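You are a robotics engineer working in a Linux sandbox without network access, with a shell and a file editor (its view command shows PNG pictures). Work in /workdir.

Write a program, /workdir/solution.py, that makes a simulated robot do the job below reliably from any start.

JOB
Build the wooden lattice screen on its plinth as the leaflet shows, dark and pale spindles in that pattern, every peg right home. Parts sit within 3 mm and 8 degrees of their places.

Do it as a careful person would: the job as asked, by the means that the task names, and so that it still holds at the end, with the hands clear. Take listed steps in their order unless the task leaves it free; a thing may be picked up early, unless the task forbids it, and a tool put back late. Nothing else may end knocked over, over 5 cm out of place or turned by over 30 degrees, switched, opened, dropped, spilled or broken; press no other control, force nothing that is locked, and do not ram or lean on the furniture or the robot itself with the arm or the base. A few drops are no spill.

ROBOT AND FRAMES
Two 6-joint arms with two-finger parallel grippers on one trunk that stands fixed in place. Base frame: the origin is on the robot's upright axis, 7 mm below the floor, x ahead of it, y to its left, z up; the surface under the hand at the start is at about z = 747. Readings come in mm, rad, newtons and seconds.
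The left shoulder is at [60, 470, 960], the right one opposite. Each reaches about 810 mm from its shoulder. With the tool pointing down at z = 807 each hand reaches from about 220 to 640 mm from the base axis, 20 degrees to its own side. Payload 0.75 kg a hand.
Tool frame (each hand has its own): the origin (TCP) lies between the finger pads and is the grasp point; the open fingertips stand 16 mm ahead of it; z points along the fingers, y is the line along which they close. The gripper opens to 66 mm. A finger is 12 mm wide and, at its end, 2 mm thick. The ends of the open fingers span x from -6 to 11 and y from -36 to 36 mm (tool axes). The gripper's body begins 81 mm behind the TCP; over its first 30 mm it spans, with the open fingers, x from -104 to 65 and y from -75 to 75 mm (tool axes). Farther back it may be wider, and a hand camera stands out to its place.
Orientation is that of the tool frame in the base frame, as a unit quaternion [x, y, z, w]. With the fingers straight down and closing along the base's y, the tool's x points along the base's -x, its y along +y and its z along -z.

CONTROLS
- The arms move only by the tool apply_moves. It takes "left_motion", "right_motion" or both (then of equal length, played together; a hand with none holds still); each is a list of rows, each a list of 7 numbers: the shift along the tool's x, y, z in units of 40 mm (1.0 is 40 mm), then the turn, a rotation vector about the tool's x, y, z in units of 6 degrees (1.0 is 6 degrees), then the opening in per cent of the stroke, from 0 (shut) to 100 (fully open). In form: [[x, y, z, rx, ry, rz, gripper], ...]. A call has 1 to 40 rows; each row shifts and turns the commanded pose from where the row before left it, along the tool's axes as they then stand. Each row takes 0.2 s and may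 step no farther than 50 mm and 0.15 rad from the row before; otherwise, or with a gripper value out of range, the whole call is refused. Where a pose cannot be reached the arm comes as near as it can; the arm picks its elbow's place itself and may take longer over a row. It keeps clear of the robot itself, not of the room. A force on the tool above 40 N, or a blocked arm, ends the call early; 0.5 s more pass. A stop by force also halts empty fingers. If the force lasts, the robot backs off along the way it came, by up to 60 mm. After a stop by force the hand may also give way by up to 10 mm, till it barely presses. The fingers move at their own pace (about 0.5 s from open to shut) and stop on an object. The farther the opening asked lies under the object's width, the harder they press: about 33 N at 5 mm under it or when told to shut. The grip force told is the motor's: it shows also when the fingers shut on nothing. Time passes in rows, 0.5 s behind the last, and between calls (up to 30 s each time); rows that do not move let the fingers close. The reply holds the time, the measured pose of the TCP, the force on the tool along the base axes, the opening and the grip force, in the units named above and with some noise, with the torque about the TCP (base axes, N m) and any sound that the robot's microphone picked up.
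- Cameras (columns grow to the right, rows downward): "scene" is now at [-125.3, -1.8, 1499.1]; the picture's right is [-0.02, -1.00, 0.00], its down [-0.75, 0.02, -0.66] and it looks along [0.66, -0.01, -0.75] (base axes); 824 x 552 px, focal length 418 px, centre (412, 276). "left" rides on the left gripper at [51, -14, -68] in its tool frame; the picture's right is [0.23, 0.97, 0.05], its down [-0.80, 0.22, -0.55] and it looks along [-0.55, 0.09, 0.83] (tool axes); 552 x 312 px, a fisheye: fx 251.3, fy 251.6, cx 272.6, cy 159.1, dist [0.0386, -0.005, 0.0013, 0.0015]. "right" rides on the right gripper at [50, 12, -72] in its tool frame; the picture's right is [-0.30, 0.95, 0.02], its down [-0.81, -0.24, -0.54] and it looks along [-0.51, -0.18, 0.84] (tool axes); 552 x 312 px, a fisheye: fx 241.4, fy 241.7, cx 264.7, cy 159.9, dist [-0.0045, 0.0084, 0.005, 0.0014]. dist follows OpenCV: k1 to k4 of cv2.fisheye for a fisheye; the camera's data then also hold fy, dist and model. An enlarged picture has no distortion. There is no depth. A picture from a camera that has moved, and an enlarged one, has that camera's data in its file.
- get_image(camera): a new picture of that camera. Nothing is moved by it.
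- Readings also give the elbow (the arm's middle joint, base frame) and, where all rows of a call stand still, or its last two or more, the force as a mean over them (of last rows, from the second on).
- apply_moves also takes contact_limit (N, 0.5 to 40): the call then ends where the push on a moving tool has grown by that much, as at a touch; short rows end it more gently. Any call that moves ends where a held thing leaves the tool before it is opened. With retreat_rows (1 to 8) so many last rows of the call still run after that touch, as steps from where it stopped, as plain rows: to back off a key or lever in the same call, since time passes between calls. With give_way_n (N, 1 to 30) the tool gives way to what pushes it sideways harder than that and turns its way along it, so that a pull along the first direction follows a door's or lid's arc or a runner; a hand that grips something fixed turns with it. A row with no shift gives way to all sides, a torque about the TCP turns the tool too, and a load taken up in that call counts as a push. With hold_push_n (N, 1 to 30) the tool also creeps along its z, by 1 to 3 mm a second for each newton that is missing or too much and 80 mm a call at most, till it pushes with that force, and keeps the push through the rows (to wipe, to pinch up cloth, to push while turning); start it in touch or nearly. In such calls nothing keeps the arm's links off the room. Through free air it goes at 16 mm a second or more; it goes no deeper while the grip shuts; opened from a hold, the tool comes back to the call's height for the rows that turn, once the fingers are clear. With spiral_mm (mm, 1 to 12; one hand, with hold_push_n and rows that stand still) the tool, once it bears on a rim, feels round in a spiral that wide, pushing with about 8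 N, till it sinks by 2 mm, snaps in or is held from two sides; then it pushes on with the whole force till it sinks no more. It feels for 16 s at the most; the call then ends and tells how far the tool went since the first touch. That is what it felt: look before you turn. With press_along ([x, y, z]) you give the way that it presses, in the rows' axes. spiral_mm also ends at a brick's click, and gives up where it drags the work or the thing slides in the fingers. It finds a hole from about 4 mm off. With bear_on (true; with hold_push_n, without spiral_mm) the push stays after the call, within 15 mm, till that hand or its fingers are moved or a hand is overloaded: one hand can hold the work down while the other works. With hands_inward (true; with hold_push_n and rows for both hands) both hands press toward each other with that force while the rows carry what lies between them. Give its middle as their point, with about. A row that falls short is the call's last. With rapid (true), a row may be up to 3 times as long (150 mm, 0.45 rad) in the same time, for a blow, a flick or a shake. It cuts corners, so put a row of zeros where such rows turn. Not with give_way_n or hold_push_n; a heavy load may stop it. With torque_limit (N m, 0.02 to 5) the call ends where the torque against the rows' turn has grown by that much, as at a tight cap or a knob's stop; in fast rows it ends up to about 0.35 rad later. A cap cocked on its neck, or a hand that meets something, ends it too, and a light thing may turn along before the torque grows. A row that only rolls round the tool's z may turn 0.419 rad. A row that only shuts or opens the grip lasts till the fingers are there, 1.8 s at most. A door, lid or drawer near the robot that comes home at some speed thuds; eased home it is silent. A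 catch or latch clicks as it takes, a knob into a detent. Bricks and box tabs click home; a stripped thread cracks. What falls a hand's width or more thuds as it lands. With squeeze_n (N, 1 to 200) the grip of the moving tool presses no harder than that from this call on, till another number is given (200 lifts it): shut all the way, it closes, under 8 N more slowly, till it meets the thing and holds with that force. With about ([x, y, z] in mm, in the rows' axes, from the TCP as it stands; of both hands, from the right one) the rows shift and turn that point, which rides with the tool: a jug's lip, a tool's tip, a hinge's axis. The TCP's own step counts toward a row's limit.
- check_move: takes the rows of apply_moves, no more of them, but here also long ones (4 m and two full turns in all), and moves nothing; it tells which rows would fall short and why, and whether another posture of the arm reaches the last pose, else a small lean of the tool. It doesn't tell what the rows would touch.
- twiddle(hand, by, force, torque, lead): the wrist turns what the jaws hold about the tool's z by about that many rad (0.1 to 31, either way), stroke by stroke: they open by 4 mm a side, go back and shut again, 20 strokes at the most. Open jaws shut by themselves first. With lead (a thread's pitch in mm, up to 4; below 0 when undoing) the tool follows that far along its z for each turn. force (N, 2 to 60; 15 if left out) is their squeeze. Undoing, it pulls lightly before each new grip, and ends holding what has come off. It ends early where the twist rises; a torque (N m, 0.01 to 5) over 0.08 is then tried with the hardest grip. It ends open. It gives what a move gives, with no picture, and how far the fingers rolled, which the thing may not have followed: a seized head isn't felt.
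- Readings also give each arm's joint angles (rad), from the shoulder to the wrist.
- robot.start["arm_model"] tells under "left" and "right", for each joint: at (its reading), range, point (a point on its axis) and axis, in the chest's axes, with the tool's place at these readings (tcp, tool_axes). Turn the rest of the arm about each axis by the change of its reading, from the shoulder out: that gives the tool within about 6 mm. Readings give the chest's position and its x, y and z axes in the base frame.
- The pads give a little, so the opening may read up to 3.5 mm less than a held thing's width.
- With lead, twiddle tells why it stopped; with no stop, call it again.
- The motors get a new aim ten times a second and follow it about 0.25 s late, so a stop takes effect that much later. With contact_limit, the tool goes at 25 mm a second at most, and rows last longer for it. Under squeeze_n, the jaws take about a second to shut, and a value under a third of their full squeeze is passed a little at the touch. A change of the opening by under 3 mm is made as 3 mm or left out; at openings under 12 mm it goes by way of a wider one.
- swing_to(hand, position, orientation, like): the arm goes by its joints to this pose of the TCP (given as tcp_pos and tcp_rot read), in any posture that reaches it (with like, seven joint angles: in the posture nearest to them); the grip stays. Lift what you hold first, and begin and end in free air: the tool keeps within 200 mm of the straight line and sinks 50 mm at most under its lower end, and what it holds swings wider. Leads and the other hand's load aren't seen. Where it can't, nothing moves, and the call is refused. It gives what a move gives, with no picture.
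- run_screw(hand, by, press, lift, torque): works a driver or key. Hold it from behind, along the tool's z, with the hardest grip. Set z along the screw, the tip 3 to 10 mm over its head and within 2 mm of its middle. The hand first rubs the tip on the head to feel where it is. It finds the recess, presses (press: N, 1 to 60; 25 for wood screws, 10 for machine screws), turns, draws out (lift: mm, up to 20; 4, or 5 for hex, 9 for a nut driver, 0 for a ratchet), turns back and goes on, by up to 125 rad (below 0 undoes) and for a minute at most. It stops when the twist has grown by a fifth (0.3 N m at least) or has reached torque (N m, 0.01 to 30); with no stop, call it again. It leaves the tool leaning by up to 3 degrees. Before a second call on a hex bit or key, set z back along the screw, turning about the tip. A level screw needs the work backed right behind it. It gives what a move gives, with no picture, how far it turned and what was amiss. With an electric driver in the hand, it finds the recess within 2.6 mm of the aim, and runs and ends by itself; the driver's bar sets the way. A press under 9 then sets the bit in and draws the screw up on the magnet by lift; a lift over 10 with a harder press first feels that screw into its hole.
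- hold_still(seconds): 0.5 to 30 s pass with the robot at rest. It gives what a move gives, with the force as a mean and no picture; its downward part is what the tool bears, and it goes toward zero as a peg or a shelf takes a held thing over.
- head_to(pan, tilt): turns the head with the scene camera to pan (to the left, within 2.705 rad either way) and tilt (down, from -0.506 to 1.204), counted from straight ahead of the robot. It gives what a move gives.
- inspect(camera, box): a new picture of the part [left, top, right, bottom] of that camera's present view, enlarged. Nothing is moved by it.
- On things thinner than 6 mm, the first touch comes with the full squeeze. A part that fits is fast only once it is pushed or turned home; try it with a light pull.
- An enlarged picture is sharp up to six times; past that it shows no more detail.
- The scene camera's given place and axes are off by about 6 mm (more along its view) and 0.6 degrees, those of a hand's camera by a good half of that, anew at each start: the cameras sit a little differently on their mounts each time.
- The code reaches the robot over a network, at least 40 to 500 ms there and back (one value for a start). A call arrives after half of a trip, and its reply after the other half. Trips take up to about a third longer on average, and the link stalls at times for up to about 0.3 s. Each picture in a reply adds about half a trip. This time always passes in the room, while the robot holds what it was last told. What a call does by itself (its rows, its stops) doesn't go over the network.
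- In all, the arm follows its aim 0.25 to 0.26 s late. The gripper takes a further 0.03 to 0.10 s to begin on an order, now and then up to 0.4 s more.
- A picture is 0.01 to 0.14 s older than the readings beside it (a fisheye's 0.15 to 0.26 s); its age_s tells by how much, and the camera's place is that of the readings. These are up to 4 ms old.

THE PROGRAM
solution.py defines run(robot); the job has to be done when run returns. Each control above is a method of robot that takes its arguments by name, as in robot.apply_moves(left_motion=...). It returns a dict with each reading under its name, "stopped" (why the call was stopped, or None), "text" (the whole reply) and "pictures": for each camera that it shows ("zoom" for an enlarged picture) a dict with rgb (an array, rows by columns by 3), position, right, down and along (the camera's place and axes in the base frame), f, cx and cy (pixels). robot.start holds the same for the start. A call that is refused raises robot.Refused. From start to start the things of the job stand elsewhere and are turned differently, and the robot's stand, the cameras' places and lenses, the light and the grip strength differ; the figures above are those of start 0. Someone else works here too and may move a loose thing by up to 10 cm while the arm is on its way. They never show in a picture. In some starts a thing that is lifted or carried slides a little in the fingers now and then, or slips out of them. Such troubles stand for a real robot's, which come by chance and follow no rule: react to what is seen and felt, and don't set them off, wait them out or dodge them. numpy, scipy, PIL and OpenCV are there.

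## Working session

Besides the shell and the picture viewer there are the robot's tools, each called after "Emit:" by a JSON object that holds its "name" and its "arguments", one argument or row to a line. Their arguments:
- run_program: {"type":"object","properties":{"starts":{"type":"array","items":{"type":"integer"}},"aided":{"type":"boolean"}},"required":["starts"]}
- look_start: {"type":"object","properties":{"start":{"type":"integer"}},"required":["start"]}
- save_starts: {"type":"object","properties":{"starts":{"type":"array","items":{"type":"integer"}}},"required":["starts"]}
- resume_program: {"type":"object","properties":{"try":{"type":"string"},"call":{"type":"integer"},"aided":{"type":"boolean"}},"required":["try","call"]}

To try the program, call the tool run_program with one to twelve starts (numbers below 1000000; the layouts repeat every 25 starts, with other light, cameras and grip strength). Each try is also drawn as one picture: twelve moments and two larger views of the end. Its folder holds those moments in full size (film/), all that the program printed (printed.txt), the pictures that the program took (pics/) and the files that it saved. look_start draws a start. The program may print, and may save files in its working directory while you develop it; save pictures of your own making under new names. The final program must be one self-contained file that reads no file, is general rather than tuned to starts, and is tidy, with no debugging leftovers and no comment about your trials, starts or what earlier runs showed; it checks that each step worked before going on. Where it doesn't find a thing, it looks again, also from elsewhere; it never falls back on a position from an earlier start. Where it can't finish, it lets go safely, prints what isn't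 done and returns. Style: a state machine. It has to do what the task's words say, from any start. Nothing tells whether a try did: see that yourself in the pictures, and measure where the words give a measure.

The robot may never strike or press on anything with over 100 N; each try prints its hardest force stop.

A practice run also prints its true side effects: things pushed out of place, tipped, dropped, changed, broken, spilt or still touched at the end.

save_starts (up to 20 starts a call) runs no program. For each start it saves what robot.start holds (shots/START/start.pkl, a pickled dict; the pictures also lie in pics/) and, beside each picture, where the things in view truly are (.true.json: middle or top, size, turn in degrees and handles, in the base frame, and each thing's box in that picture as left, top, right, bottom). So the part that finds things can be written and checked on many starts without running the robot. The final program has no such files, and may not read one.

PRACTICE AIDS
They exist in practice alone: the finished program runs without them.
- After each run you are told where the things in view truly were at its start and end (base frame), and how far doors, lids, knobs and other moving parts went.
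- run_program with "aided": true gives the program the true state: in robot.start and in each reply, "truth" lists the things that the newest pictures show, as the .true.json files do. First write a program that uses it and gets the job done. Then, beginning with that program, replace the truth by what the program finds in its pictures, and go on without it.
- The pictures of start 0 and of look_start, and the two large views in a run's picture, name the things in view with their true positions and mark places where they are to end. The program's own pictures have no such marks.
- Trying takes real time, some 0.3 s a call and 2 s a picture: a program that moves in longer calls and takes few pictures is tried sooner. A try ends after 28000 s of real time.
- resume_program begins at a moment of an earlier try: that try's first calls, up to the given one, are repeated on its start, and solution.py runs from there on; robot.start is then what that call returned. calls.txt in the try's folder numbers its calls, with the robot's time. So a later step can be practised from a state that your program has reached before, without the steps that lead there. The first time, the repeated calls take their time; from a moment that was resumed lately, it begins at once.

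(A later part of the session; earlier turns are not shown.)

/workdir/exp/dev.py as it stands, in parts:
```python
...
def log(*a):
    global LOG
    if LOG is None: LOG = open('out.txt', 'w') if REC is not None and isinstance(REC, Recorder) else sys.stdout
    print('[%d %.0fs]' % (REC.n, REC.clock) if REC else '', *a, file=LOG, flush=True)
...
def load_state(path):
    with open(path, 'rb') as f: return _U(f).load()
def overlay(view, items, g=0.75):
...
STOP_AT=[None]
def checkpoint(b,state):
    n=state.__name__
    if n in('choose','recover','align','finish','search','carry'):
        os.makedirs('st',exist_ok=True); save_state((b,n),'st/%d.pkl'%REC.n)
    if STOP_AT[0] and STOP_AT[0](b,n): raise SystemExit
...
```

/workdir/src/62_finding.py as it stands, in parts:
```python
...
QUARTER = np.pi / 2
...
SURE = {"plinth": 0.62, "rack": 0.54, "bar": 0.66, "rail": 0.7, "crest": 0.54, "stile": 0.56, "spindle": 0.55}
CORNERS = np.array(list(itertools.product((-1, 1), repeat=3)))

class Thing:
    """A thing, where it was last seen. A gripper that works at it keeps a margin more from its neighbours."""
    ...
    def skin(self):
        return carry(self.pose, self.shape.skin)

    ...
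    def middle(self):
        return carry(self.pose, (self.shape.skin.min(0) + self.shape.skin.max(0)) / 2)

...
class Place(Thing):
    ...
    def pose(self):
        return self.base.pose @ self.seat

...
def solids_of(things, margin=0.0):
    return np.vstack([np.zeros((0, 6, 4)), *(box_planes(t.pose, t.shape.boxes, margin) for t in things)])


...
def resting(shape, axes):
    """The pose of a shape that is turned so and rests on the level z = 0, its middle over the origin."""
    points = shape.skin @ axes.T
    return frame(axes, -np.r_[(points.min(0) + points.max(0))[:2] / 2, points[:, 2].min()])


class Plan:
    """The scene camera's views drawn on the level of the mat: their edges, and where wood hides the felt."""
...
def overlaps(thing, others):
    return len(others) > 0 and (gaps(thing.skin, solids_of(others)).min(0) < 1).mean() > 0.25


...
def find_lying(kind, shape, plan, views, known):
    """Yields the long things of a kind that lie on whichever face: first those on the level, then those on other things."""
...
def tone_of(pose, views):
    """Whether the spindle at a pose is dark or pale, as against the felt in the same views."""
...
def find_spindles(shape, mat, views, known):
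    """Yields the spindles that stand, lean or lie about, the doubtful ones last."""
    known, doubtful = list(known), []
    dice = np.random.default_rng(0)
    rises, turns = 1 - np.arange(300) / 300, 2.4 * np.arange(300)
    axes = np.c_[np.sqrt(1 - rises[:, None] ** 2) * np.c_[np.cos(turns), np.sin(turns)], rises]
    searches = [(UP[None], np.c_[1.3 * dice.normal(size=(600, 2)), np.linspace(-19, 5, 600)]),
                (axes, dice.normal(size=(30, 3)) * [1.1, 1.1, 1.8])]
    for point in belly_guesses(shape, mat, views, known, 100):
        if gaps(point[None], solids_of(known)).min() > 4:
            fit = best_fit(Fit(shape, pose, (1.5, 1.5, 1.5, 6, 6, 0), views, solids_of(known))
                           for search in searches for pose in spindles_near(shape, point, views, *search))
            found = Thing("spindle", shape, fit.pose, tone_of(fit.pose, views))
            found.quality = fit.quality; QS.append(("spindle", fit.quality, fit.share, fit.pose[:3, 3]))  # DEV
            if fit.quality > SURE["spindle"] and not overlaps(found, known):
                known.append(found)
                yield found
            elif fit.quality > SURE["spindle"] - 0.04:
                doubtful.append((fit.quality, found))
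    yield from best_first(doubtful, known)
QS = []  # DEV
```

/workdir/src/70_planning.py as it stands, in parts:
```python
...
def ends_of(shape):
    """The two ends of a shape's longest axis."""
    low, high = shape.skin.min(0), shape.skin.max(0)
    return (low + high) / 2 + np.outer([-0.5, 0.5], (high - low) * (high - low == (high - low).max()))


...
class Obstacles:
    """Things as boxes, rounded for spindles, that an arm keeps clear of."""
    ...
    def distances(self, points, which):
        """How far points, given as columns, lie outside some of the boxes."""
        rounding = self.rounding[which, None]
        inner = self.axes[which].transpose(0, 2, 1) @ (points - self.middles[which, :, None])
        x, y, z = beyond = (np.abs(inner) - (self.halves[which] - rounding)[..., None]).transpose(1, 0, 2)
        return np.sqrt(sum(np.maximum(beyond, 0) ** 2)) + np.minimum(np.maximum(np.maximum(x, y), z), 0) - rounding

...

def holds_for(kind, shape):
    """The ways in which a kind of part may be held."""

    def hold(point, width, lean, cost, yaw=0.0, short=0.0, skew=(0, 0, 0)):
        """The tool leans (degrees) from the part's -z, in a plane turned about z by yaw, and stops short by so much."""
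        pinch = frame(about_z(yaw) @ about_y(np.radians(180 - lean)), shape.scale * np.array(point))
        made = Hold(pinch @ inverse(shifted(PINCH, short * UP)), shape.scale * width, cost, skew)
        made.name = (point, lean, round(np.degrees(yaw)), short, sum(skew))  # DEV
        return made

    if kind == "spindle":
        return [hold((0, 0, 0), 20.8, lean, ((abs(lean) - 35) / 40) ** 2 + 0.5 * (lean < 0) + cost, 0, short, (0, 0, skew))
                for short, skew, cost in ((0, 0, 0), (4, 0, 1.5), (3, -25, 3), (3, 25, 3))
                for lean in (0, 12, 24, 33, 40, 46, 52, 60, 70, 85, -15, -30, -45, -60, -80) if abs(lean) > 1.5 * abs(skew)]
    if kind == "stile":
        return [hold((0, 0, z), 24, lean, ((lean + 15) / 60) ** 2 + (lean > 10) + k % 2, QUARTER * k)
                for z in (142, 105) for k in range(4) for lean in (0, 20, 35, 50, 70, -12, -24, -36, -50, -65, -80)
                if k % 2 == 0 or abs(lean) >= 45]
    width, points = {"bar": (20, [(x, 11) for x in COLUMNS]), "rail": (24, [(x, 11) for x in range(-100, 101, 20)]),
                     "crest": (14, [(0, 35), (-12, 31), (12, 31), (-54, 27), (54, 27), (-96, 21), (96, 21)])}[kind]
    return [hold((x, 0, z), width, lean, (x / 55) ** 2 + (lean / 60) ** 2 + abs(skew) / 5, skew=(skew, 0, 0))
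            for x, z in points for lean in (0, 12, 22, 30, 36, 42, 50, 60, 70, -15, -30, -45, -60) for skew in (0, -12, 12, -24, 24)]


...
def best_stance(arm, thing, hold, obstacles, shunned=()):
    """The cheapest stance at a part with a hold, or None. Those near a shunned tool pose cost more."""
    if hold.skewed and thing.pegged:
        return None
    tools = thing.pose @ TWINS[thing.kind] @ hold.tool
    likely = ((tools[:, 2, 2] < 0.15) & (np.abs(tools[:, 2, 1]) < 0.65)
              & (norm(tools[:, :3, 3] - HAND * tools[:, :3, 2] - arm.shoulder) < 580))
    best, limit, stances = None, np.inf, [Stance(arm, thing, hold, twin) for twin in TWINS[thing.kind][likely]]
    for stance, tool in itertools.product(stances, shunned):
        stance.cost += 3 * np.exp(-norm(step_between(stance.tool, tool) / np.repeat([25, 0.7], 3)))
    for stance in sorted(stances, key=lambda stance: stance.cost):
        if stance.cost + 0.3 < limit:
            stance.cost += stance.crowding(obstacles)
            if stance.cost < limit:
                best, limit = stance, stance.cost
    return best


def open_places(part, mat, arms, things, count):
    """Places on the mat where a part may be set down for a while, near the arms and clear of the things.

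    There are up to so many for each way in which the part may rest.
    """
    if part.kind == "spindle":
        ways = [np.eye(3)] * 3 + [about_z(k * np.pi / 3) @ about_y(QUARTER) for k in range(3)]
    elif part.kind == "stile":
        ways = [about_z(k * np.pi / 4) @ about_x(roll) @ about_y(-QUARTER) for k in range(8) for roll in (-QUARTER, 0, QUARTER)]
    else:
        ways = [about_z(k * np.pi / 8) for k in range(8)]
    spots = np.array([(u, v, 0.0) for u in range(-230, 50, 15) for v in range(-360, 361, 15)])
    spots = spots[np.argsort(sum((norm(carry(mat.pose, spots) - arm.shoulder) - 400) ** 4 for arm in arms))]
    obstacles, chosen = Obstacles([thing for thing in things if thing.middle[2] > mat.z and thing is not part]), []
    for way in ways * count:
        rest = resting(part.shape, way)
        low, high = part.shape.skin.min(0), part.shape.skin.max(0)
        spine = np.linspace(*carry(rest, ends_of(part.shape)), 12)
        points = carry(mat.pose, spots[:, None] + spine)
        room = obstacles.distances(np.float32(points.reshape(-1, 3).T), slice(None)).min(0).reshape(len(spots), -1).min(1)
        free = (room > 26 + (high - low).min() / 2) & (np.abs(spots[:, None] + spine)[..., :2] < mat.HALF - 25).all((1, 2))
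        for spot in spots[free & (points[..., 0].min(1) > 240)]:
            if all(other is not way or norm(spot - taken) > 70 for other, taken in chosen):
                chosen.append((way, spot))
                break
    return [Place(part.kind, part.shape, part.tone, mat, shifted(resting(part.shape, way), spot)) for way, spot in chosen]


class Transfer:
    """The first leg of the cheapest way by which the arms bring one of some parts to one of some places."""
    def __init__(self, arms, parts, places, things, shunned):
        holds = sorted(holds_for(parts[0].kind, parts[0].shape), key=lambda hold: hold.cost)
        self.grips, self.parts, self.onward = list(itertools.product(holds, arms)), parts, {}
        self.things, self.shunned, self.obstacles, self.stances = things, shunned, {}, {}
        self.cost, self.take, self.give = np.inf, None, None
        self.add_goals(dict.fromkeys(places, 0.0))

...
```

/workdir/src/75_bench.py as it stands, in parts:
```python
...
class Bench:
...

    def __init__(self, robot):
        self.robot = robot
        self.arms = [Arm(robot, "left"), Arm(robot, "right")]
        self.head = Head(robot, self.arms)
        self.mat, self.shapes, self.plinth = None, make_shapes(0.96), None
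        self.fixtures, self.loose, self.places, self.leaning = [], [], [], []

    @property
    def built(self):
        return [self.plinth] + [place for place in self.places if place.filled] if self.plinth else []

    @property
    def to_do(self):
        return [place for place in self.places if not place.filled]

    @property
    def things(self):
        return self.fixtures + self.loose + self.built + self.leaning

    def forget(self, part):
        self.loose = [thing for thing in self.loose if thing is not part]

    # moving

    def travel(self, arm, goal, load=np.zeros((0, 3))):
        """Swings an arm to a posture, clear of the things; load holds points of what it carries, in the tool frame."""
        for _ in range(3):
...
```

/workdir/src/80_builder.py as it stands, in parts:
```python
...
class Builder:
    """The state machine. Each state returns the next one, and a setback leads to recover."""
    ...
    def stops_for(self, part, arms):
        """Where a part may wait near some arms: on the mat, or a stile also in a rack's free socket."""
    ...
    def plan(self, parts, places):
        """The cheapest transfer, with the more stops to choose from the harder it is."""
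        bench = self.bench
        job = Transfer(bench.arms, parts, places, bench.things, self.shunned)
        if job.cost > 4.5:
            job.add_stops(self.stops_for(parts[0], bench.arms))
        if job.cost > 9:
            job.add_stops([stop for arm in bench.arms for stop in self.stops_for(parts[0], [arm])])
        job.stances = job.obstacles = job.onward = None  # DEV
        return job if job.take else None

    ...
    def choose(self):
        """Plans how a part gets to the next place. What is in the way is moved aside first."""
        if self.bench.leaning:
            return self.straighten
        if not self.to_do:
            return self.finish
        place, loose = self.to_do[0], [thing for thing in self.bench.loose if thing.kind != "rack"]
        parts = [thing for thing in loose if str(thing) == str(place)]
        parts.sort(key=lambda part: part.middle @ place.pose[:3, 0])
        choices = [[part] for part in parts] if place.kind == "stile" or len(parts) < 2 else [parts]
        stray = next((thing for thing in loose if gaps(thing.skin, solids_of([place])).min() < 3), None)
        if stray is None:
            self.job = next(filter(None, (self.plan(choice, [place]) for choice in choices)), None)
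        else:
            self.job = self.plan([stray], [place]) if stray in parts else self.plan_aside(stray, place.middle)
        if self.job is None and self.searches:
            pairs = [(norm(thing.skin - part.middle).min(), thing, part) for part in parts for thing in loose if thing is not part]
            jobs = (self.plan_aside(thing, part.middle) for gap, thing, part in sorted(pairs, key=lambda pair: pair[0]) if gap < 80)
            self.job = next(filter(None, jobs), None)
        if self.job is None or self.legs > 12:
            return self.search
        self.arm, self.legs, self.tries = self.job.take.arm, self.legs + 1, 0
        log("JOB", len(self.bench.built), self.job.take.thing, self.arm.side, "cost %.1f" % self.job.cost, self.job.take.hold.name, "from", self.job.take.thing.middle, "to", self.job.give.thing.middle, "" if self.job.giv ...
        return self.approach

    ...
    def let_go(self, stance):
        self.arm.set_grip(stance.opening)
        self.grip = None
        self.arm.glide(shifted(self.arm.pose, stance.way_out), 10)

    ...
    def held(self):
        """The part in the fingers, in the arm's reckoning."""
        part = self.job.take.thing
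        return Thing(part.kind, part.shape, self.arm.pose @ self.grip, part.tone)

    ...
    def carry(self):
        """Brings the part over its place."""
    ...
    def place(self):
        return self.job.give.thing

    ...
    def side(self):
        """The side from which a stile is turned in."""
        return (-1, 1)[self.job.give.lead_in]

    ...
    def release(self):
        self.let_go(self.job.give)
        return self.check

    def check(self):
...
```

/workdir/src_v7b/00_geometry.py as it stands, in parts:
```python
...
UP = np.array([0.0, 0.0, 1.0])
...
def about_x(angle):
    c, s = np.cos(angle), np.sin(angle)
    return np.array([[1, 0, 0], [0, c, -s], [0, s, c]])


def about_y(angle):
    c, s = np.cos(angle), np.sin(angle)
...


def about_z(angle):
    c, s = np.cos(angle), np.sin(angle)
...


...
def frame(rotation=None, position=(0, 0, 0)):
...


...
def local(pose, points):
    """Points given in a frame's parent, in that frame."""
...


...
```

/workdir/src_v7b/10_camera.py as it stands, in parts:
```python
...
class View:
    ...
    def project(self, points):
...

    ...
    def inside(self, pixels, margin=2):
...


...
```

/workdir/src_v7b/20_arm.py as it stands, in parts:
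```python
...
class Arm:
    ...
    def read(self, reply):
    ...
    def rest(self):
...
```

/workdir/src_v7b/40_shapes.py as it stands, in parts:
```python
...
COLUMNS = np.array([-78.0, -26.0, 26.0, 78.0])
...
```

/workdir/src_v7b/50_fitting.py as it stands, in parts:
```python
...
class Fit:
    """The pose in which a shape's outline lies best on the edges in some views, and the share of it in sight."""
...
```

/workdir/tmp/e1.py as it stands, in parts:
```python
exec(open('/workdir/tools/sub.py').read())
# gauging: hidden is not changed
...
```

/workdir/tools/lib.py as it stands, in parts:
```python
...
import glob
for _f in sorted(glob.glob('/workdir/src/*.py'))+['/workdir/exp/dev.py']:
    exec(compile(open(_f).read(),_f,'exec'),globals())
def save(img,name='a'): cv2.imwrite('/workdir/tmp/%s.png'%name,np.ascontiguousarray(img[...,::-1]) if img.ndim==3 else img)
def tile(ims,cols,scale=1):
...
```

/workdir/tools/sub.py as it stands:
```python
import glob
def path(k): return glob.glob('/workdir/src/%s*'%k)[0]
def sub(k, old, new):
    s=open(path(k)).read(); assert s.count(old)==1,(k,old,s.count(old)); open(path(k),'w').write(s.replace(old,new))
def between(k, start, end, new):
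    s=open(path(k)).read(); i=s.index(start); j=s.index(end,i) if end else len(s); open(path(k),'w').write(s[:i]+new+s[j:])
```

```bash
cd /workdir; cat > tmp/e.py <<'E'
exec(open('/workdir/tools/sub.py').read())
sub('62','''    """Yields the spindles that stand, lean or lie about, the doubtful ones last."""
    known, doubtful = list(known), []
''','''    """Yields the spindles that stand in the racks, then those that stand, lean or lie about, the doubtful ones last."""
    known, doubtful = list(known), []
    for hole in [hole for rack in known if rack.kind == "rack" for hole in carry(rack.pose, rack.shape.holes[:, :3])]:
        fit = Fit(shape, frame(None, hole + 20 * shape.scale * UP), (1, 1, 1, 2, 2, 0), views, solids_of(known, -0.2))
        found = Thing("spindle", shape, fit.pose, tone_of(fit.pose, views))
        found.quality = fit.quality; QS.append(("seated", fit.quality, fit.share, fit.pose[:3, 3]))  # DEV
        if fit.quality > SURE["spindle"] and fit.share > 0.3 and not overlaps(found, known):
            known.append(found)
            yield found
''')
E
python3 tmp/e.py; cat >> tools/d1.py <<'E'
    print('   seated',sorted(int(100*q) for k,q,s,p in QS if k=='seated'),flush=True)
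E
(timeout 560 python3 tools/d1.py 0 1 2 3 4 5 6 7 8 9 10 11 > tmp/o1.txt 2>&1 &  timeout 560 python3 tools/d1.py 12 13 14 15 16 17 18 19 20 21 22 23 > tmp/o2.txt 2>&1; wait); cat tmp/o1.txt tmp/o2.txt | cut -c1-200
```

```text
numpy/_core/fromnumeric.py:3860: RuntimeWarning: Mean of empty slice.
  return _methods._mean(a, axis=axis, dtype=dtype,
numpy/_core/_methods.py:144: RuntimeWarning: invalid value encountered in scalar divide
  ret = ret.dtype.type(ret / rcount)
0 21 {} [] pli 82/57 rac 76/67 bar 83/47 rai 88/73 cre 80/47 spi 53/44 66s
   seated [23, 24, 25, 26, 26, 27, 27, 28, 28, 30, 30, 32]
1 21 {} [] pli 82/60 rac 79/65 bar 81/56 rai 88/80 cre 73/46 spi 56/0 42s
   seated [22, 23, 25, 25, 25, 26, 27, 28, 28, 29, 30, 57]
2 20 {'spindle': 1} [('pale spindle', [569.0, 179.0, 782.0])] pli 84/56 rac 68/63 bar 82/65 rai 85/75 cre 82/42 spi 53/46 78s
   seated [22, 23, 24, 25, 25, 26, 26, 27, 29, 29, 52, 66]
3 21 {} [] pli 81/59 rac 77/62 bar 81/52 rai 83/72 cre 68/44 spi 59/48 49s
   seated [25, 27, 27, 27, 28, 28, 28, 29, 31, 32, 32, 32]
4 20 {'spindle': 1} [('dark spindle', [370.0, -255.0, 768.0])] pli 81/61 rac 79/62 bar 82/46 rai 84/72 cre 70/41 spi 53/49 88s
   seated [23, 25, 27, 27, 27, 28, 28, 28, 28, 30, 59, 65]
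5 21 {} [] pli 83/57 rac 72/60 bar 83/57 rai 87/78 cre 81/42 spi 62/45 37s
   seated [26, 26, 27, 27, 28, 29, 30, 32, 32, 34, 69, 71]
6 21 {} [] pli 82/57 rac 69/56 bar 81/62 rai 86/74 cre 79/42 spi 60/47 38s
   seated [24, 27, 28, 28, 29, 30, 30, 33, 33, 60, 61, 65]
7 21 {} [] pli 81/60 rac 76/59 bar 81/48 rai 85/75 cre 69/44 spi 54/46 100s
   seated [21, 25, 25, 25, 26, 26, 27, 27, 57, 57, 65, 70]
8 21 {} [] pli 81/56 rac 72/62 bar 79/50 rai 84/73 cre 72/42 spi 60/0 38s
   seated [26, 28, 28, 29, 29, 30, 30, 33, 34, 60, 62, 71]
12 20 {'bar': 1} [('turned bar', [246.0, -318.0, 766.0]), ('turned bar', [313.0, -193.0, 766.0])] pli 80/56 rac 70/63 bar 79/43 rai 81/72 cre 74/40 spi 56/43 45s
   seated [24, 25, 26, 27, 28, 29, 30, 34, 55, 59, 60, 67]
13 21 {} [] pli 83/60 rac 70/59 bar 82/46 rai 87/51 cre 70/41 spi 64/45 65s
   seated [25, 25, 26, 26, 27, 27, 31, 31, 64, 68, 68, 69]
14 21 {} [] pli 84/57 rac 67/64 bar 82/62 rai 85/76 cre 69/45 spi 56/44 41s
   seated [24, 25, 25, 25, 25, 26, 26, 27, 31, 32, 57, 58]
15 21 {} [] pli 82/59 rac 76/62 bar 78/44 rai 87/72 cre 75/39 spi 57/50 43s
   seated [23, 23, 24, 25, 26, 27, 28, 29, 30, 32, 57, 59]
16 21 {} [] pli 81/56 rac 67/57 bar 82/60 rai 88/77 cre 80/41 spi 56/46 43s
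   seated [26, 27, 28, 28, 29, 29, 30, 30, 56, 63, 67, 69]
17 21 {} [] pli 84/61 rac 72/59 bar 84/45 rai 88/76 cre 69/45 spi 62/45 38s
   seated [25, 26, 27, 27, 27, 28, 31, 64, 64, 67, 67, 68]
18 21 {} [] pli 84/60 rac 78/64 bar 79/43 rai 86/75 cre 70/40 spi 60/44 51s
   seated [23, 24, 25, 26, 28, 28, 30, 30, 30, 30, 32, 32]
19 21 {} [] pli 86/57 rac 72/57 bar 79/45 rai 87/73 cre 75/40 spi 55/46 34s
   seated [26, 26, 26, 26, 27, 28, 29, 30, 30, 32, 55, 60]
20 21 {} [] pli 79/56 rac 71/66 bar 81/55 rai 80/77 cre 77/40 spi 56/0 31s
   seated [24, 25, 26, 27, 28, 28, 28, 28, 28, 30, 64, 66]
21 19 {'spindle': 2} [('pale spindle', [427.0, -424.0, 778.0]), ('pale spindle', [483.0, -416.0, 778.0])] pli 82/65 rac 69/56 bar 81/42 rai 86/76 cre 69/43 spi 57/45 82s
   seated [26, 26, 27, 29, 30, 31, 31, 32, 34, 59, 61, 64]
22 21 {} [] pli 83/59 rac 75/63 bar 83/44 rai 96/83 cre 80/41 spi 61/48 44s
   seated [27, 27, 27, 28, 29, 29, 29, 30, 30, 31, 32, 67]
```

```bash
cd /workdir; cat > tmp/t.py <<'E'
exec(open('/workdir/tools/lib.py').read())
for st in (0,1,2,3,4,13,17,21):
    B=load_state('ds/L%d.pkl'%st).bench
    for r in [t for t in B.loose if t.kind=='rack']:
        s=r.shape.scale; out=[]
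        for t in B.loose:
            p=local(r.pose,t.pose[:3,3])/s
            if t.kind in('spindle','stile') and abs(t.pose[2,2])>.9 and abs(p[0])<130 and abs(p[1])<55: out.append('%s(%.0f,%.0f,%.0f;%.2f)'%(t.kind[:2],*p,getattr(t,'quality',0)))
        print(st,' '.join(out))
E
python3 tmp/t.py
```

```text
0 st(100,27,17;0.00)
0 st(100,27,17;0.00) sp(-49,-51,34;0.68)
1 st(100,27,17;0.00)
1 st(100,27,17;0.00) sp(-40,-27,37;0.57)
2 st(100,27,17;0.00) sp(32,3,34;0.65)
2 st(100,27,17;0.00) sp(20,27,37;0.67) sp(20,-27,37;0.53)
3 st(100,27,17;0.00) sp(-45,-3,34;0.66)
3 st(100,27,17;0.00)
4 st(101,27,17;0.00) sp(-40,-27,36;0.60)
4 st(100,27,17;0.00) sp(20,-27,37;0.66)
13 st(100,27,17;0.00) sp(-100,27,36;0.68) sp(20,27,36;0.64) sp(-67,3,33;0.66)
13 st(100,27,17;0.00) sp(-100,-27,37;0.69) sp(-100,27,37;0.70) sp(-51,-2,34;0.64)
17 st(100,27,17;0.00) sp(-40,-27,37;0.68) sp(20,-27,37;0.67) sp(-100,27,37;0.65) sp(-40,27,37;0.69)
17 st(100,27,18;0.00) sp(-100,-27,37;0.65) sp(-47,-3,34;0.66)
21 st(100,27,17;0.00) sp(20,27,37;0.65) sp(-99,-0,33;0.62) sp(-32,-3,33;0.59)
21 st(100,27,17;0.00) sp(-40,-27,37;0.62) sp(-40,27,37;0.60)
```

```bash
cd /workdir && sed -i "s#glob.glob('/workdir/src/\*.py')#glob.glob('/workdir/%s/*.py'%__import__('os').environ.get('SRC','src'))#" tools/lib.py && (SRC=src_v7b timeout 500 python3 tools/d1.py 2 4 > tmp/o1.txt 2>&1 & SRC=src_v7b timeout 500 python3 tools/d1.py 12 21 > tmp/o2.txt 2>&1; wait); cat tmp/o1.txt tmp/o2.txt | grep -v "seated\|Warn\|ret" | cut -c1-220; sed -n 1,58p src/50_fitting.py; sed -n 150,160p src/50_fitting.py
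```

```text
2 20 {'spindle': 1} [('pale spindle', [569.0, 179.0, 782.0])] pli 84/56 rac 68/63 bar 82/65 rai 85/74 cre 82/42 spi 53/46 82s
4 20 {'spindle': 1} [('dark spindle', [370.0, -255.0, 768.0])] pli 81/61 rac 79/62 bar 82/46 rai 84/72 cre 70/41 spi 53/49 71s
12 20 {'bar': 1} [('turned bar', [246.0, -318.0, 766.0]), ('turned bar', [313.0, -193.0, 766.0])] pli 80/56 rac 70/63 bar 79/42 rai 81/72 cre 74/40 spi 56/43 46s
21 19 {'spindle': 2} [('pale spindle', [427.0, -424.0, 778.0]), ('pale spindle', [483.0, -416.0, 778.0])] pli 82/65 rac 69/56 bar 81/42 rai 86/76 cre 69/43 spi 57/45 85s
# ---------------------------------------------------------------- fitting a shape to pictures

BINS = 8


class Edges:
    """The edges in a picture."""

    def __init__(self, rgb):
        red, green, blue = cv2.split(np.log(rgb.astype(np.float32) + 14))
        tones = cv2.merge([0.5 * (red + green), 2.2 * (red - green), green - blue])
        self.tones = blur(tones, 0.8)
        gx, gy = (cv2.Sobel(cv2.pyrDown(tones), -1, k, 1 - k) / 8 for k in (1, 0))
        xx, xy, yy = (sum(cv2.split(product)) for product in (gx * gx, gx * gy, gy * gy))
        angles = np.arange(BINS, dtype=np.float32) * np.pi / BINS
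        across = [np.sqrt(c * c * xx + 2 * c * s * xy + s * s * yy + 1e-6)
                  for c, s in zip(np.cos(angles), np.sin(angles))]
        clear = [np.maximum(across[k] - 1.5 * across[k - BINS // 2], 0) for k in range(BINS)]
        floor = 0.02 + blur(np.sqrt(xx + yy), 4)
        self.clear = [np.uint8(255 * c / (c + floor)) for c in clear]
        self.maps = {}

    def near(self, u, v, normals, radius):
        """How clear an edge with the normal's direction lies within so many pixels of each pixel."""
        if radius not in self.maps:
            disc = cv2.getStructuringElement(cv2.MORPH_ELLIPSE, (2 * (radius // 4) + 1,) * 2)
            self.maps[radius] = np.array([blur(cv2.dilate(c, disc), radius / 4) for c in self.clear])
        _, rows, columns = self.maps[radius].shape
        bins = np.round(np.arctan2(normals[..., 1], normals[..., 0]) * BINS / np.pi).astype(np.int32) % BINS
        u, v = (np.clip(w * 0.5 + 0.5, 0, n - 1).astype(np.int32) for w, n in ((u, columns), (v, rows)))
        return self.maps[radius].take((bins[..., None] * rows + v) * columns + u)


class Sight:
    """The outline of a shape in one view, and how it moves with the unknowns of a fit."""

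    def __init__(self, view, shape, pose_of, solids, x):
        self.view, self.shape, self.x = view, shape, x
        pose = pose_of(x)
        points, tangents = shape.outline(local(pose, view.eye))
        seen = view.inside(view.project(carry(pose, points)), 4)
        seen[seen] = ~hidden(carry(pose, points[seen]), view.eye, np.vstack([solids, view.solids]))
        points, tangents, self.share = points[seen], tangents[seen], seen.mean()
        self.pixels, slope = jacobian(lambda x: view.project(carry(pose_of(x), points)).ravel(), x)
        self.pixels, self.slope = self.pixels.reshape(-1, 2), slope.reshape(-1, 2, len(x))
        self.along = unit(view.project(carry(pose, points + 0.1 * tangents)) - self.pixels)
        self.normals = self.along[:, ::-1] * [1, -1]
        self.zoom = view.f / np.median(np.r_[norm(carry(pose, points) - view.eye), norm(pose[:3, 3] - view.eye)])

    def scores(self, xs, radius):
        """The summed clearness of the edges under the outline, for many values of the unknowns."""
        some = slice(None, None, len(self.pixels) // 120 + 1)
        steps = np.float32(xs - self.x).T
        u, v = (np.float32(self.pixels[some, k, None]) + np.float32(self.slope[some, k]) @ steps for k in (0, 1))
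        return self.view.edges.near(u, v, self.normals[some], radius).sum(0) * some.step / 255

    def find_edges(self, search):
        """The clearest edges across the outline at each of its points: their offsets and their clearness."""
        self.growth = norm(self.pose[:3, 0])
        self.pose[:3, :3] /= self.growth
        self.quality = quality_of(self.sights)
        self.share = max((sight.share for sight in self.sights), default=0.0)


class Group:
    """Several things as one shape, in the base frame."""

    def __init__(self, things):
        self.things = things
```

```bash
cd /workdir; cat > tmp/t.py <<'E'
exec(open('/workdir/tools/lib.py').read())
b,mosaic=load_state('ds/V12.pkl'); B=load_state('ds/L12.pkl').bench
bars=[t for t in B.loose if t.kind=='bar']; print([t.middle for t in bars])
known=[t for t in B.loose+B.built if t.kind not in('bar','spindle')]
plan=Plan(B.mat,mosaic); QS.clear()
print([(t.middle,t.quality) for t in find_lying('bar',B.shapes['bar'],plan,mosaic+b.views,known)])
for q in QS:
    if q[1]>.45: print(q)
p=np.array([270,-270,760.])
vs=[v for v in mosaic+b.views if v.inside(v.project(p))]
save(tile([cv2.resize(overlay(v,[(t.shape,t.pose) for t in bars]),None,fx=.7,fy=.7) for v in vs[:6]],3))
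E
python3 tmp/t.py
```

```text
[array([ 379.1 , -209.91,  766.49])]
[(array([ 379.1 , -209.91,  766.49]), np.float64(0.7926911302258787))]
('bar', np.float64(0.7925901269234918), np.float64(1.0), array([ 378.63, -209.7 ,  757.75]))
('bar2', np.float64(0.5305981719072124), np.float64(1.0), array([ 0.54, -0.23, -0.67]))
('bar', np.float64(0.7911817895932823), np.float64(1.0), array([ 378.79, -209.78,  757.51]))
('bar2', np.float64(0.531195155818864), np.float64(1.0), array([ 0.37, -0.15, -0.42]))
('bar', np.float64(0.7920932702834474), np.float64(1.0), array([ 378.65, -209.71,  757.72]))
('bar2', np.float64(0.53223256185379), np.float64(1.0), array([ 0.51, -0.21, -0.63]))
('bar', np.float64(0.7926911302258787), np.float64(1.0), array([ 378.63, -209.7 ,  757.75]))
('bar2', np.float64(0.5306839530485691), np.float64(1.0), array([ 0.55, -0.23, -0.68]))
```

View /workdir/tmp/a.png

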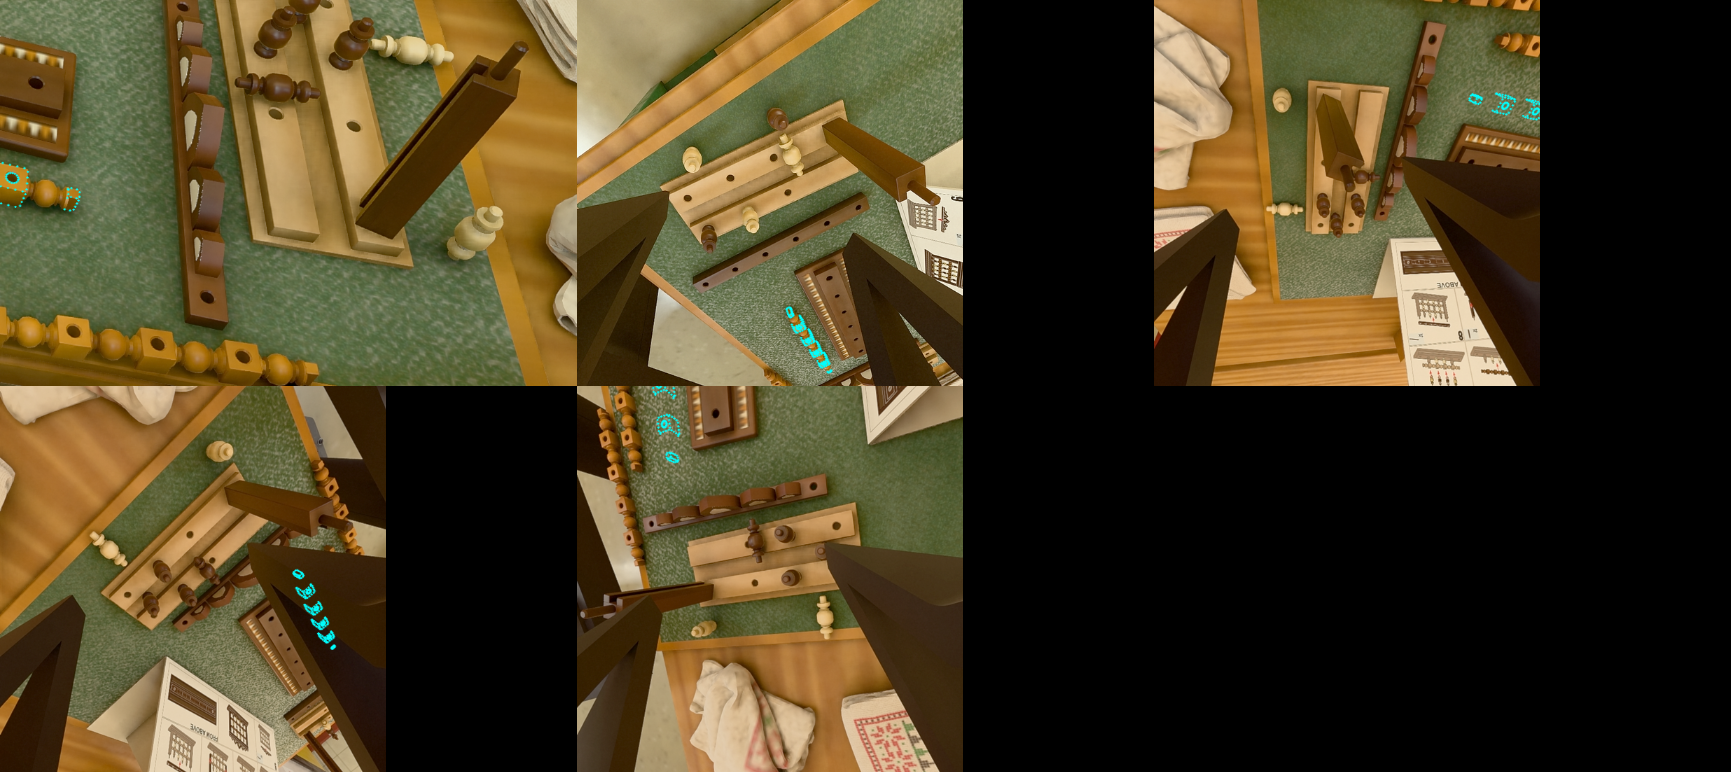

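```bash
cd /workdir && cat > tmp/e.py <<'E'
exec(open('/workdir/tools/sub.py').read())
sub('62','''    @property
    def lead_ins(self):
        """The poses by way''','''    @property
    def roll(self):
        """How far a bar, the rail or the crest is rolled onto its side."""
        return np.arcsin(min(abs(self.pose[2, 1]), 1)) if self.kind in TIPPING else 0.0

    @property
    def toppled(self):
        return self.roll > 0.85

    @property
    def lead_ins(self):
        """The poses by way''')
sub('62','CORNERS =','''# The rolls from which parts still tip back upright.
TIPPING = {"bar": 0.66, "rail": 0.7, "crest": 0.58}
CORNERS =''')
between('70','def holds_for','        made = Hold','''def holds_for(part):
    """The ways in which a part may be held."""
    kind, shape = part.kind, part.shape

    def hold(point, width, lean, cost, yaw=0.0, short=0.0, skew=(0, 0, 0)):
        """The tool leans (degrees) from the part's -z, in a plane turned about z by yaw, and stops short by so much."""
        axes = about_x(QUARTER * part.toppled) @ about_z(yaw) @ about_y(np.radians(180 - lean))
        pinch = frame(axes, shape.scale * np.array(point))
''')
sub('70','''    return [hold((x, 0, z), width, lean, (x / 55)''','''    if part.toppled:
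        width, points = {"bar": (20, [(x, 10) for x in COLUMNS]), "rail": (18, [(x, 9) for x in (-52, 0, 52)]),
                         "crest": (51.5, [(0, 25.75)])}[kind]
    return [hold((x, 0, z), width, lean, (x / 55)''')
sub('70','holds_for(parts[0].kind, parts[0].shape)','holds_for(parts[0])')
sub('70','(np.abs(tools[:, 2, 1]) < 0.65)','(np.abs(tools[:, 2, 1]) < 0.65 + 0.4 * thing.roll)')
sub('70','''    else:
        ways = [about_z(k * np.pi / 8) for k in range(8)]''','''    elif part.toppled:
        ways = [about_z(k * np.pi / 6) @ about_x(TIPPING[part.kind]) for k in range(12)]
    else:
        ways = [about_z(k * np.pi / 8) for k in range(8)]''')
sub('70','''    There are up to so many for each way in which the part may rest.
''','''    There are up to so many for each way in which the part may rest. A toppled one is set on an edge, to tip upright.
''')
sub('80','''        job = Transfer(bench.arms, parts, places, bench.things, self.shunned)
        if job.cost > 4.5:
''','''        if parts[0].toppled:
            places = [stop for arm in bench.arms for stop in self.stops_for(parts[0], [arm])]
        job = Transfer(bench.arms, parts, places, bench.things, self.shunned)
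        if job.cost > 4.5 and not parts[0].toppled:
''')
sub('80','        if job.cost > 9:\n','        if job.cost > 9 and not parts[0].toppled:\n')
sub('80','''        choices = [[part] for part in parts] if place.kind == "stile" or len(parts) < 2 else [parts]
''','''        alike = len(parts) > 1 and place.kind != "stile" and not any(part.toppled for part in parts)
        choices = [parts] if alike else [[part] for part in parts]
''')
sub('80','''        self.let_go(self.job.give)
        return self.check
''','''        self.let_go(self.job.give)
        return self.recover if self.place.roll > 0.3 else self.check
''')
E
python3 tmp/e.py; grep -n "holds_for" tools/*.py | cut -c1-80; cat > exp/t1.py <<'E'
# topple bar, rail, crest on purpose, then let the program right them
def topple_stops(b, part):
    old=dict(TIPPING); TIPPING.update(bar=0.92,rail=1.0,crest=0.98)
    fake=Thing(part.kind,part.shape,part.pose@frame(about_x(QUARTER)))
    stops=[s for arm in b.bench.arms for s in open_places(fake,b.bench.mat,[arm],[t for t in b.bench.things if t is not part],2)]
    TIPPING.update(old); return stops
def do(b,job):
    b.job=job; b.arm=job.take.arm; b.tries=0
    log('JOB',job.take.thing,job.take.arm.side,job.cost,job.take.hold.name,job.take.thing.middle,job.give.thing.middle,job.give.thing.roll,job.give.opening)
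    s=b.approach
    while s.__name__!='choose':
        checkpoint(b,s)
        try: s=s()
        except Setback as e: log('SETBACK',s.__name__,e); s=b.recover
def run(robot):
    b=Builder(robot); STOP_AT[0]=lambda b,n:n=='choose'
    try: b.run()
    except SystemExit: pass
    STOP_AT[0]=None
    for kind in ('bar','crest','rail'):
        parts=[t for t in b.bench.loose if t.kind==kind]
        job=next(filter(None,(b.plan([p],topple_stops(b,p)) for p in parts)),None)
        if job is None: log('RESULT no topple plan',kind); continue
        do(b,job)
        for k in range(3):
            parts=[t for t in b.bench.loose if t.kind==kind]; log('RESULT',kind,k,[(round(p.roll,2),p.middle) for p in parts])
            part=next((p for p in parts if p.toppled),None)
            if part is None or k==2: break
            job=b.plan([part],[])
            if job is None: log('RESULT no plan',kind); checkpoint(b,b.choose); break
            do(b,job)
E
cat > tmp/t.py <<'E'
exec(open('/workdir/tools/lib.py').read()); exec(open('/workdir/exp/t1.py').read())
for st in (0,5,7,13):
    b=load_state('ds/L%d.pkl'%st); B=b.bench
    for kind in ('bar','crest','rail'):
        part=[t for t in B.loose if t.kind==kind][0]; t=time.time()
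        j=b.plan([part],topple_stops(b,part)); old=part.pose
        part.pose=frame(part.pose[:3,:3],np.r_[part.middle[:2],B.mat.z])@resting(part.shape,about_x(QUARTER+0.12*(kind=='crest')))
        k=b.plan([part],[]); part.pose=old
        print(st,kind,j and (round(j.cost,1),j.take.hold.name),k and (round(k.cost,1),k.take.hold.name,k.give.opening-k.take.hold.width),'%.0fs'%(time.time()-t),flush=True)
E
python3 tmp/t.py
```

```text
tools/f2.py:9:    print(arm.side,[(h.name[0][0],h.name[1],round(s.cost,1)) for h
tools/g3.py:10:    B=b.bench; place=b.to_do[0]; parts=[t for t in B.loose if str
0 bar (np.float64(7.8), ((np.float64(26.0), 0, 11), 0, 0, 0.0, 0)) (np.float64(8.4), ((np.float64(-26.0), 0, 10), 12, 0, 0.0, 0), np.float64(8.0)) 13s
0 crest None None 3s
0 rail None None 3s
5 bar (np.float64(11.0), ((np.float64(-78.0), 0, 11), 0, 0, 0.0, -12)) (np.float64(12.2), ((np.float64(78.0), 0, 10), 0, 0, 0.0, 12), np.float64(8.0)) 11s
5 crest None None 3s
5 rail None None 3s
7 bar (np.float64(10.3), ((np.float64(-26.0), 0, 11), 12, 0, 0.0, 12)) (np.float64(13.9), ((np.float64(-78.0), 0, 10), 42, 0, 0.0, 12), np.float64(8.0)) 7s
7 crest None None 2s
7 rail None None 3s
13 bar None None 3s
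13 crest (np.float64(11.9), ((-96, 0, 21), 36, 0, 0.0, -24)) None 6s
13 rail None None 3s
```

```bash
cd /workdir; cat > tmp/t2.py <<'E'
exec(open('/workdir/tools/lib.py').read())
for st in (0,13):
    b=load_state('ds/L%d.pkl'%st); B=b.bench
    for kind in ('bar','crest','rail'):
        part=[t for t in B.loose if t.kind==kind][0]; old=part.pose; L=B.loose
        if kind!='bar': B.loose=[t for t in L if t.kind in('rack','crest',kind)]
        part.pose=frame(part.pose[:3,:3],np.r_[part.middle[:2],B.mat.z])@resting(part.shape,about_x(QUARTER+0.12*(kind=='crest')))
        stops=[s for arm in B.arms for s in b.stops_for(part,[arm])]
        H=[h for h in holds_for(part) if not h.skewed]; O=Obstacles([t for t in B.things if t is not part]); F=Obstacles(B.fixtures)
        takes=[(round(s.cost,1),h.name[1]) for h in H for a in B.arms for s in [best_stance(a,part,h,O)] if s]
        h=min(H,key=lambda h:h.cost)
        print(st,kind,len(stops),'takes',sorted(takes)[:4],'gives',sorted(round(float(s.cost),1) for p in stops for a in B.arms for s in [best_stance(a,p,h,O)] if s)[:5],'free',sorted(round(float(s.cost),1) for p in stops for a in B.arms for s in [best_stance(a,p,h,F)] if s)[:5])
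        part.pose=old; B.loose=L
E
python3 tmp/t2.py | sed 's/np.float64//g'
```

```text
0 bar 12 takes [((0.9), 0), ((1.1), 12), ((1.1), 12), ((1.2), 22)] gives [6.4, 7.3] free [6.4, 6.5, 6.5, 7.3]
0 crest 16 takes [] gives [7.2, 7.2, 7.8] free [7.2, 7.2, 7.2, 7.2, 7.5]
0 rail 12 takes [((0.6), 0), ((0.6), 0), ((0.6), 0), ((0.7), -15)] gives [5.5, 5.5, 5.7, 6.8] free [5.5, 5.5, 5.7, 5.7, 5.8]
13 bar 0 takes [((0.9), 0), ((1.0), 12), ((1.2), 12), ((1.2), 22)] gives [] free []
13 crest 18 takes [((3.0), 0), ((3.5), -15), ((3.5), 12), ((3.9), 22)] gives [7.1, 7.1, 7.1, 7.8] free [7.1, 7.1, 7.1, 7.2, 7.2]
13 rail 8 takes [((0.6), 12), ((0.6), 22), ((0.7), 30), ((0.8), 22)] gives [5.2] free [5.2, 5.6]
```

```bash
cd /workdir && cat > tmp/e.py <<'E'
exec(open('/workdir/tools/sub.py').read())
between('70','        low, high = part.shape.skin.min(0), part.shape.skin.max(0)\n        spine','            if all(other is not way','''        spines = spots[:, None] + np.linspace(*carry(rest, ends_of(part.shape)), 12)
        points = carry(mat.pose, spines)
        room = obstacles.distances(np.float32(points.reshape(-1, 3).T), slice(None)).min(0).reshape(len(spots), -1).min(1)
        room *= (np.abs(spines[..., :2]) < mat.HALF - 20).all((1, 2)) & (points[..., 0].min(1) > 240)
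        for spot in spots[room > np.clip(room.max() - 4, 25, 37)]:
''')
sub('70','''    if hold.skewed and thing.pegged:
''','''    if hold.skewed and isinstance(thing, Place) and (thing.pegged or thing.roll > 0.3):
''')
E
python3 tmp/e.py; sed -i 's/for st in (0,5,7,13):/for st in map(int,sys.argv[1:]):/' tmp/t.py; sed -i 's/holds_for(\([a-z]*\)\.kind,[a-z]*\.shape)/holds_for(\1)/' tools/g3.py; (python3 tmp/t.py 0 1 3 5 7 > tmp/o1.txt & python3 tmp/t.py 13 14 16 18 22 > tmp/o2.txt; wait); cat tmp/o[12].txt | sed 's/np.float64//g'
```

```text
0 bar ((7.8), (((26.0), 0, 11), 0, 0, 0.0, 0)) ((8.4), (((-26.0), 0, 10), 12, 0, 0.0, 0), (8.0)) 6s
0 crest None None 3s
0 rail None None 5s
1 bar None None 5s
1 crest ((9.0), ((54, 0, 27), 0, 0, 0.0, 0)) None 3s
1 rail None ((6.9), ((0, 0, 9), 0, 0, 0.0, 0), (8.0)) 5s
3 bar ((7.3), (((26.0), 0, 11), 0, 0, 0.0, 0)) ((9.2), (((-26.0), 0, 10), 0, 0, 0.0, 0), (8.0)) 5s
3 crest ((3.7), ((0, 0, 35), 22, 0, 0.0, 0)) ((14.7), ((0, 0, 25.75), -15, 0, 0.0, 0), (8.0)) 4s
3 rail None None 4s
5 bar None None 7s
5 crest ((2.6), ((0, 0, 35), 0, 0, 0.0, 0)) None 3s
5 rail None None 6s
7 bar None None 5s
7 crest ((8.8), ((-96, 0, 21), 12, 0, 0.0, 0)) None 3s
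7 rail None ((8.2), ((-52, 0, 9), -15, 0, 0.0, 0), (8.0)) 8s
13 bar ((7.7), (((-26.0), 0, 11), 12, 0, 0.0, 0)) ((8.2), (((-26.0), 0, 10), 12, 0, 0.0, 0), (8.0)) 7s
13 crest ((6.0), ((-54, 0, 27), 22, 0, 0.0, 0)) None 4s
13 rail None None 4s
14 bar None None 5s
14 crest ((6.2), ((-12, 0, 31), 22, 0, 0.0, 0)) None 4s
14 rail None ((7.6), ((0, 0, 9), -15, 0, 0.0, 0), (8.0)) 6s
16 bar ((8.7), (((-78.0), 0, 11), 0, 0, 0.0, 0)) ((9.4), (((-78.0), 0, 10), 0, 0, 0.0, 0), (8.0)) 8s
16 crest ((5.1), ((54, 0, 27), 0, 0, 0.0, 0)) None 5s
16 rail None ((7.4), ((0, 0, 9), 12, 0, 0.0, 0), (8.0)) 8s
18 bar None None 7s
18 crest None None 4s
18 rail None None 3s
22 bar ((7.6), (((-26.0), 0, 11), 0, 0, 0.0, 0)) ((9.1), (((26.0), 0, 10), 0, 0, 0.0, 0), (8.0)) 8s
22 crest ((3.8), ((12, 0, 31), 12, 0, 0.0, 0)) None 4s
22 rail None ((10.5), ((-52, 0, 9), 22, 0, 0.0, 0), (8.0)) 9s
```

```bash
cd /workdir && cat > tmp/e.py <<'E'
exec(open('/workdir/tools/sub.py').read())
sub('70','''about_x(TIPPING[part.kind]) for k in range(12)]''','''about_x(TIPPING[part.kind]) for k in range(12)] * 2''')
sub('70','''np.array([(u, v, 0.0) for u in''','''np.array([(u, v, 4.0 * part.toppled) for u in''')
E
python3 tmp/e.py; cat tools/g2.py; (timeout 570 python3 tools/g2.py 17 0 1 3 5 6 7 8 9 10 11 > tmp/o1.txt 2>&1 & timeout 570 python3 tools/g2.py 13 14 15 16 18 19 20 22 23 > tmp/o2.txt 2>&1; wait); cat tmp/o[12].txt | cut -c1-250
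```

```text
# plan all steps offline
exec(open('/workdir/tools/lib.py').read())
def log(*a): pass
for st in sys.argv[1:]:
    b=load_state('ds/L%s.pkl'%st); B=b.bench; B.places=places_of(b.pattern,B); b.searches=1; out=[]; t0=time.time()
    for k in range(40):
        n=b.choose().__name__
        if n=='finish': break
        if n=='search':
            if any(str(t)==str(b.to_do[0]) for t in B.loose): out.append('NONE:'+str(b.to_do[0])); save_state(b,'tmp/none_%s_%d.pkl'%(st,len(B.built)))
            b.to_do[0].filled=True; continue
        J=b.job; p=J.give.thing; B.loose.remove(J.take.thing); h=J.take.hold.name
        if J.cost>4.5 or p.kind!='spindle': out.append('%s%s%s%.0f'%('!'*(str(p)!=str(b.to_do[0])),p.kind[:2],b.arm.side[0].upper(),J.cost)+('(%d,%d)'%h[1:3] if p.kind=='stile' else '' if p.kind=='spindle' else '(%d)'%h[0][0])+'s'*(h[3]>0)+'k'*(h[4]!=0)+('' if p.base is B.plinth else '>' if p.risk<3 else '_'))
        if p.base is B.plinth: p.filled=True; b.legs=0
        else: B.loose.append(Thing(p.kind,p.shape,p.pose,p.tone))
    print(st,' '.join(out),'n=%d %.0fs'%(k,time.time()-t0),flush=True)
17 baL2(-26) baL3(-26) spR6> stL1(-24,180) NONE:stile raL4(-60) crR5(-12)> crL2(-12) n=24 34s
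0 baL2(-26) baL3(-26) stL1(-36,180) stR3(-50,180) raL3(-40) crR13(-54)k> crL2(-54) n=19 19s
1 baR3(-26) baR3(-26) spR5> spR6 stL4(-65,270) stR1(-36,180) raL6(-20)> raR3(-40) crR2(-12) n=21 29s
3 baR2(-26) baR3(-26) spL22sk_ stL5(-65,270) stR1(-36,180) raL7(-20)> raR3(0) crR2(-12) n=23 31s
5 baL2(-26) baL2(-26) spR5s spR6s stL1(-36,180) stR2(-50,180) raL3(-40) crR4(0)> crL2(-12) n=19 21s
6 baL3(-26) baL4(-26) spR11_ stL1(-24,180) stR1(-50,180) raL4(40) crR5(0)> crL2(-54) n=22 32s
7 baR2(-26) baR2(-26) stL3(-65,180) stR2(-50,90) raL6(0)> raR2(-20) crR1(-12) n=19 13s
8 baL6(-78) baL7(-78) stL2(-65,180) stR3(-50,90) raL11(0)> raR8(-100) crR6(-96) n=21 33s
9 baR1(-26) baR2(26) spL6> stL8(-12,180)> stL6(50,90) stR0(-24,180) raL5(-20)> raR2(0) crR1(0) n=24 40s
10 baL3(-26) baL3(-26) spR9sk> stL1(-36,180) stR2(-65,180) raL4(-60) crR5(0)> crL2(-54) n=22 37s
11 baL4(-26) baL6(-26) spR9> !crR1(12)> spR5> stL1(-36,180) stR3(-50,90) raL5(-60) crR6(0)> crL3(-54) n=22 34s
13 baL3(-26) baR5(-26) stL1(-36,180) stR1(-50,180) raL5(-60) crR4(-54) n=18 14s
14 baR3(26) baR4(-26) spR5s spR6s stL1(-50,180) stR1(-36,180) raL6(-60) crR3(-54) n=19 26s
15 baR2(-26) baR2(-26) stL2(-50,180) stR1(-24,180) raL5(0)> raR2(0) crR1(0) n=19 18s
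16 baL3(-26) baL6(-78) stL1(-36,180) stR3(-50,90) raL5(-60) crR5(0)> crL3(-54) n=20 26s
18 baL1(-26) baL4(-26) spR8> stL1(-36,180) stR1(-36,180) raL2(-40) crR3(0)> crL0(0) n=21 28s
19 baR1(-26) baR9(-26)k> baR1(-26) spL5> spL7> stL1(-24,180) stR1(-24,180) raL4(0)> raR1(0) crR6(0)k> crR0(-12) n=24 42s
20 baR1(-26) baR1(-26) spL13s_ !raL2(-20)> spL21sk_ spL7s> stR3(20,180) stL12(-50,90)_ stR5(70,270) raR1(0) crR1(12) n=24 62s
22 baL2(-26) baL3(-26) stL1(-36,180) stR1(-36,180) raL4(-60) crR3(-54) n=19 24s
23 baL1(-26) baR6(-26)> baL2(-26) !raL2(-40)> spL6 stL1(0,0) stR5(-12,180)> stR3(-65,90) raL2(-20) crR3(-12)> crL1(-12) n=22 34s
```

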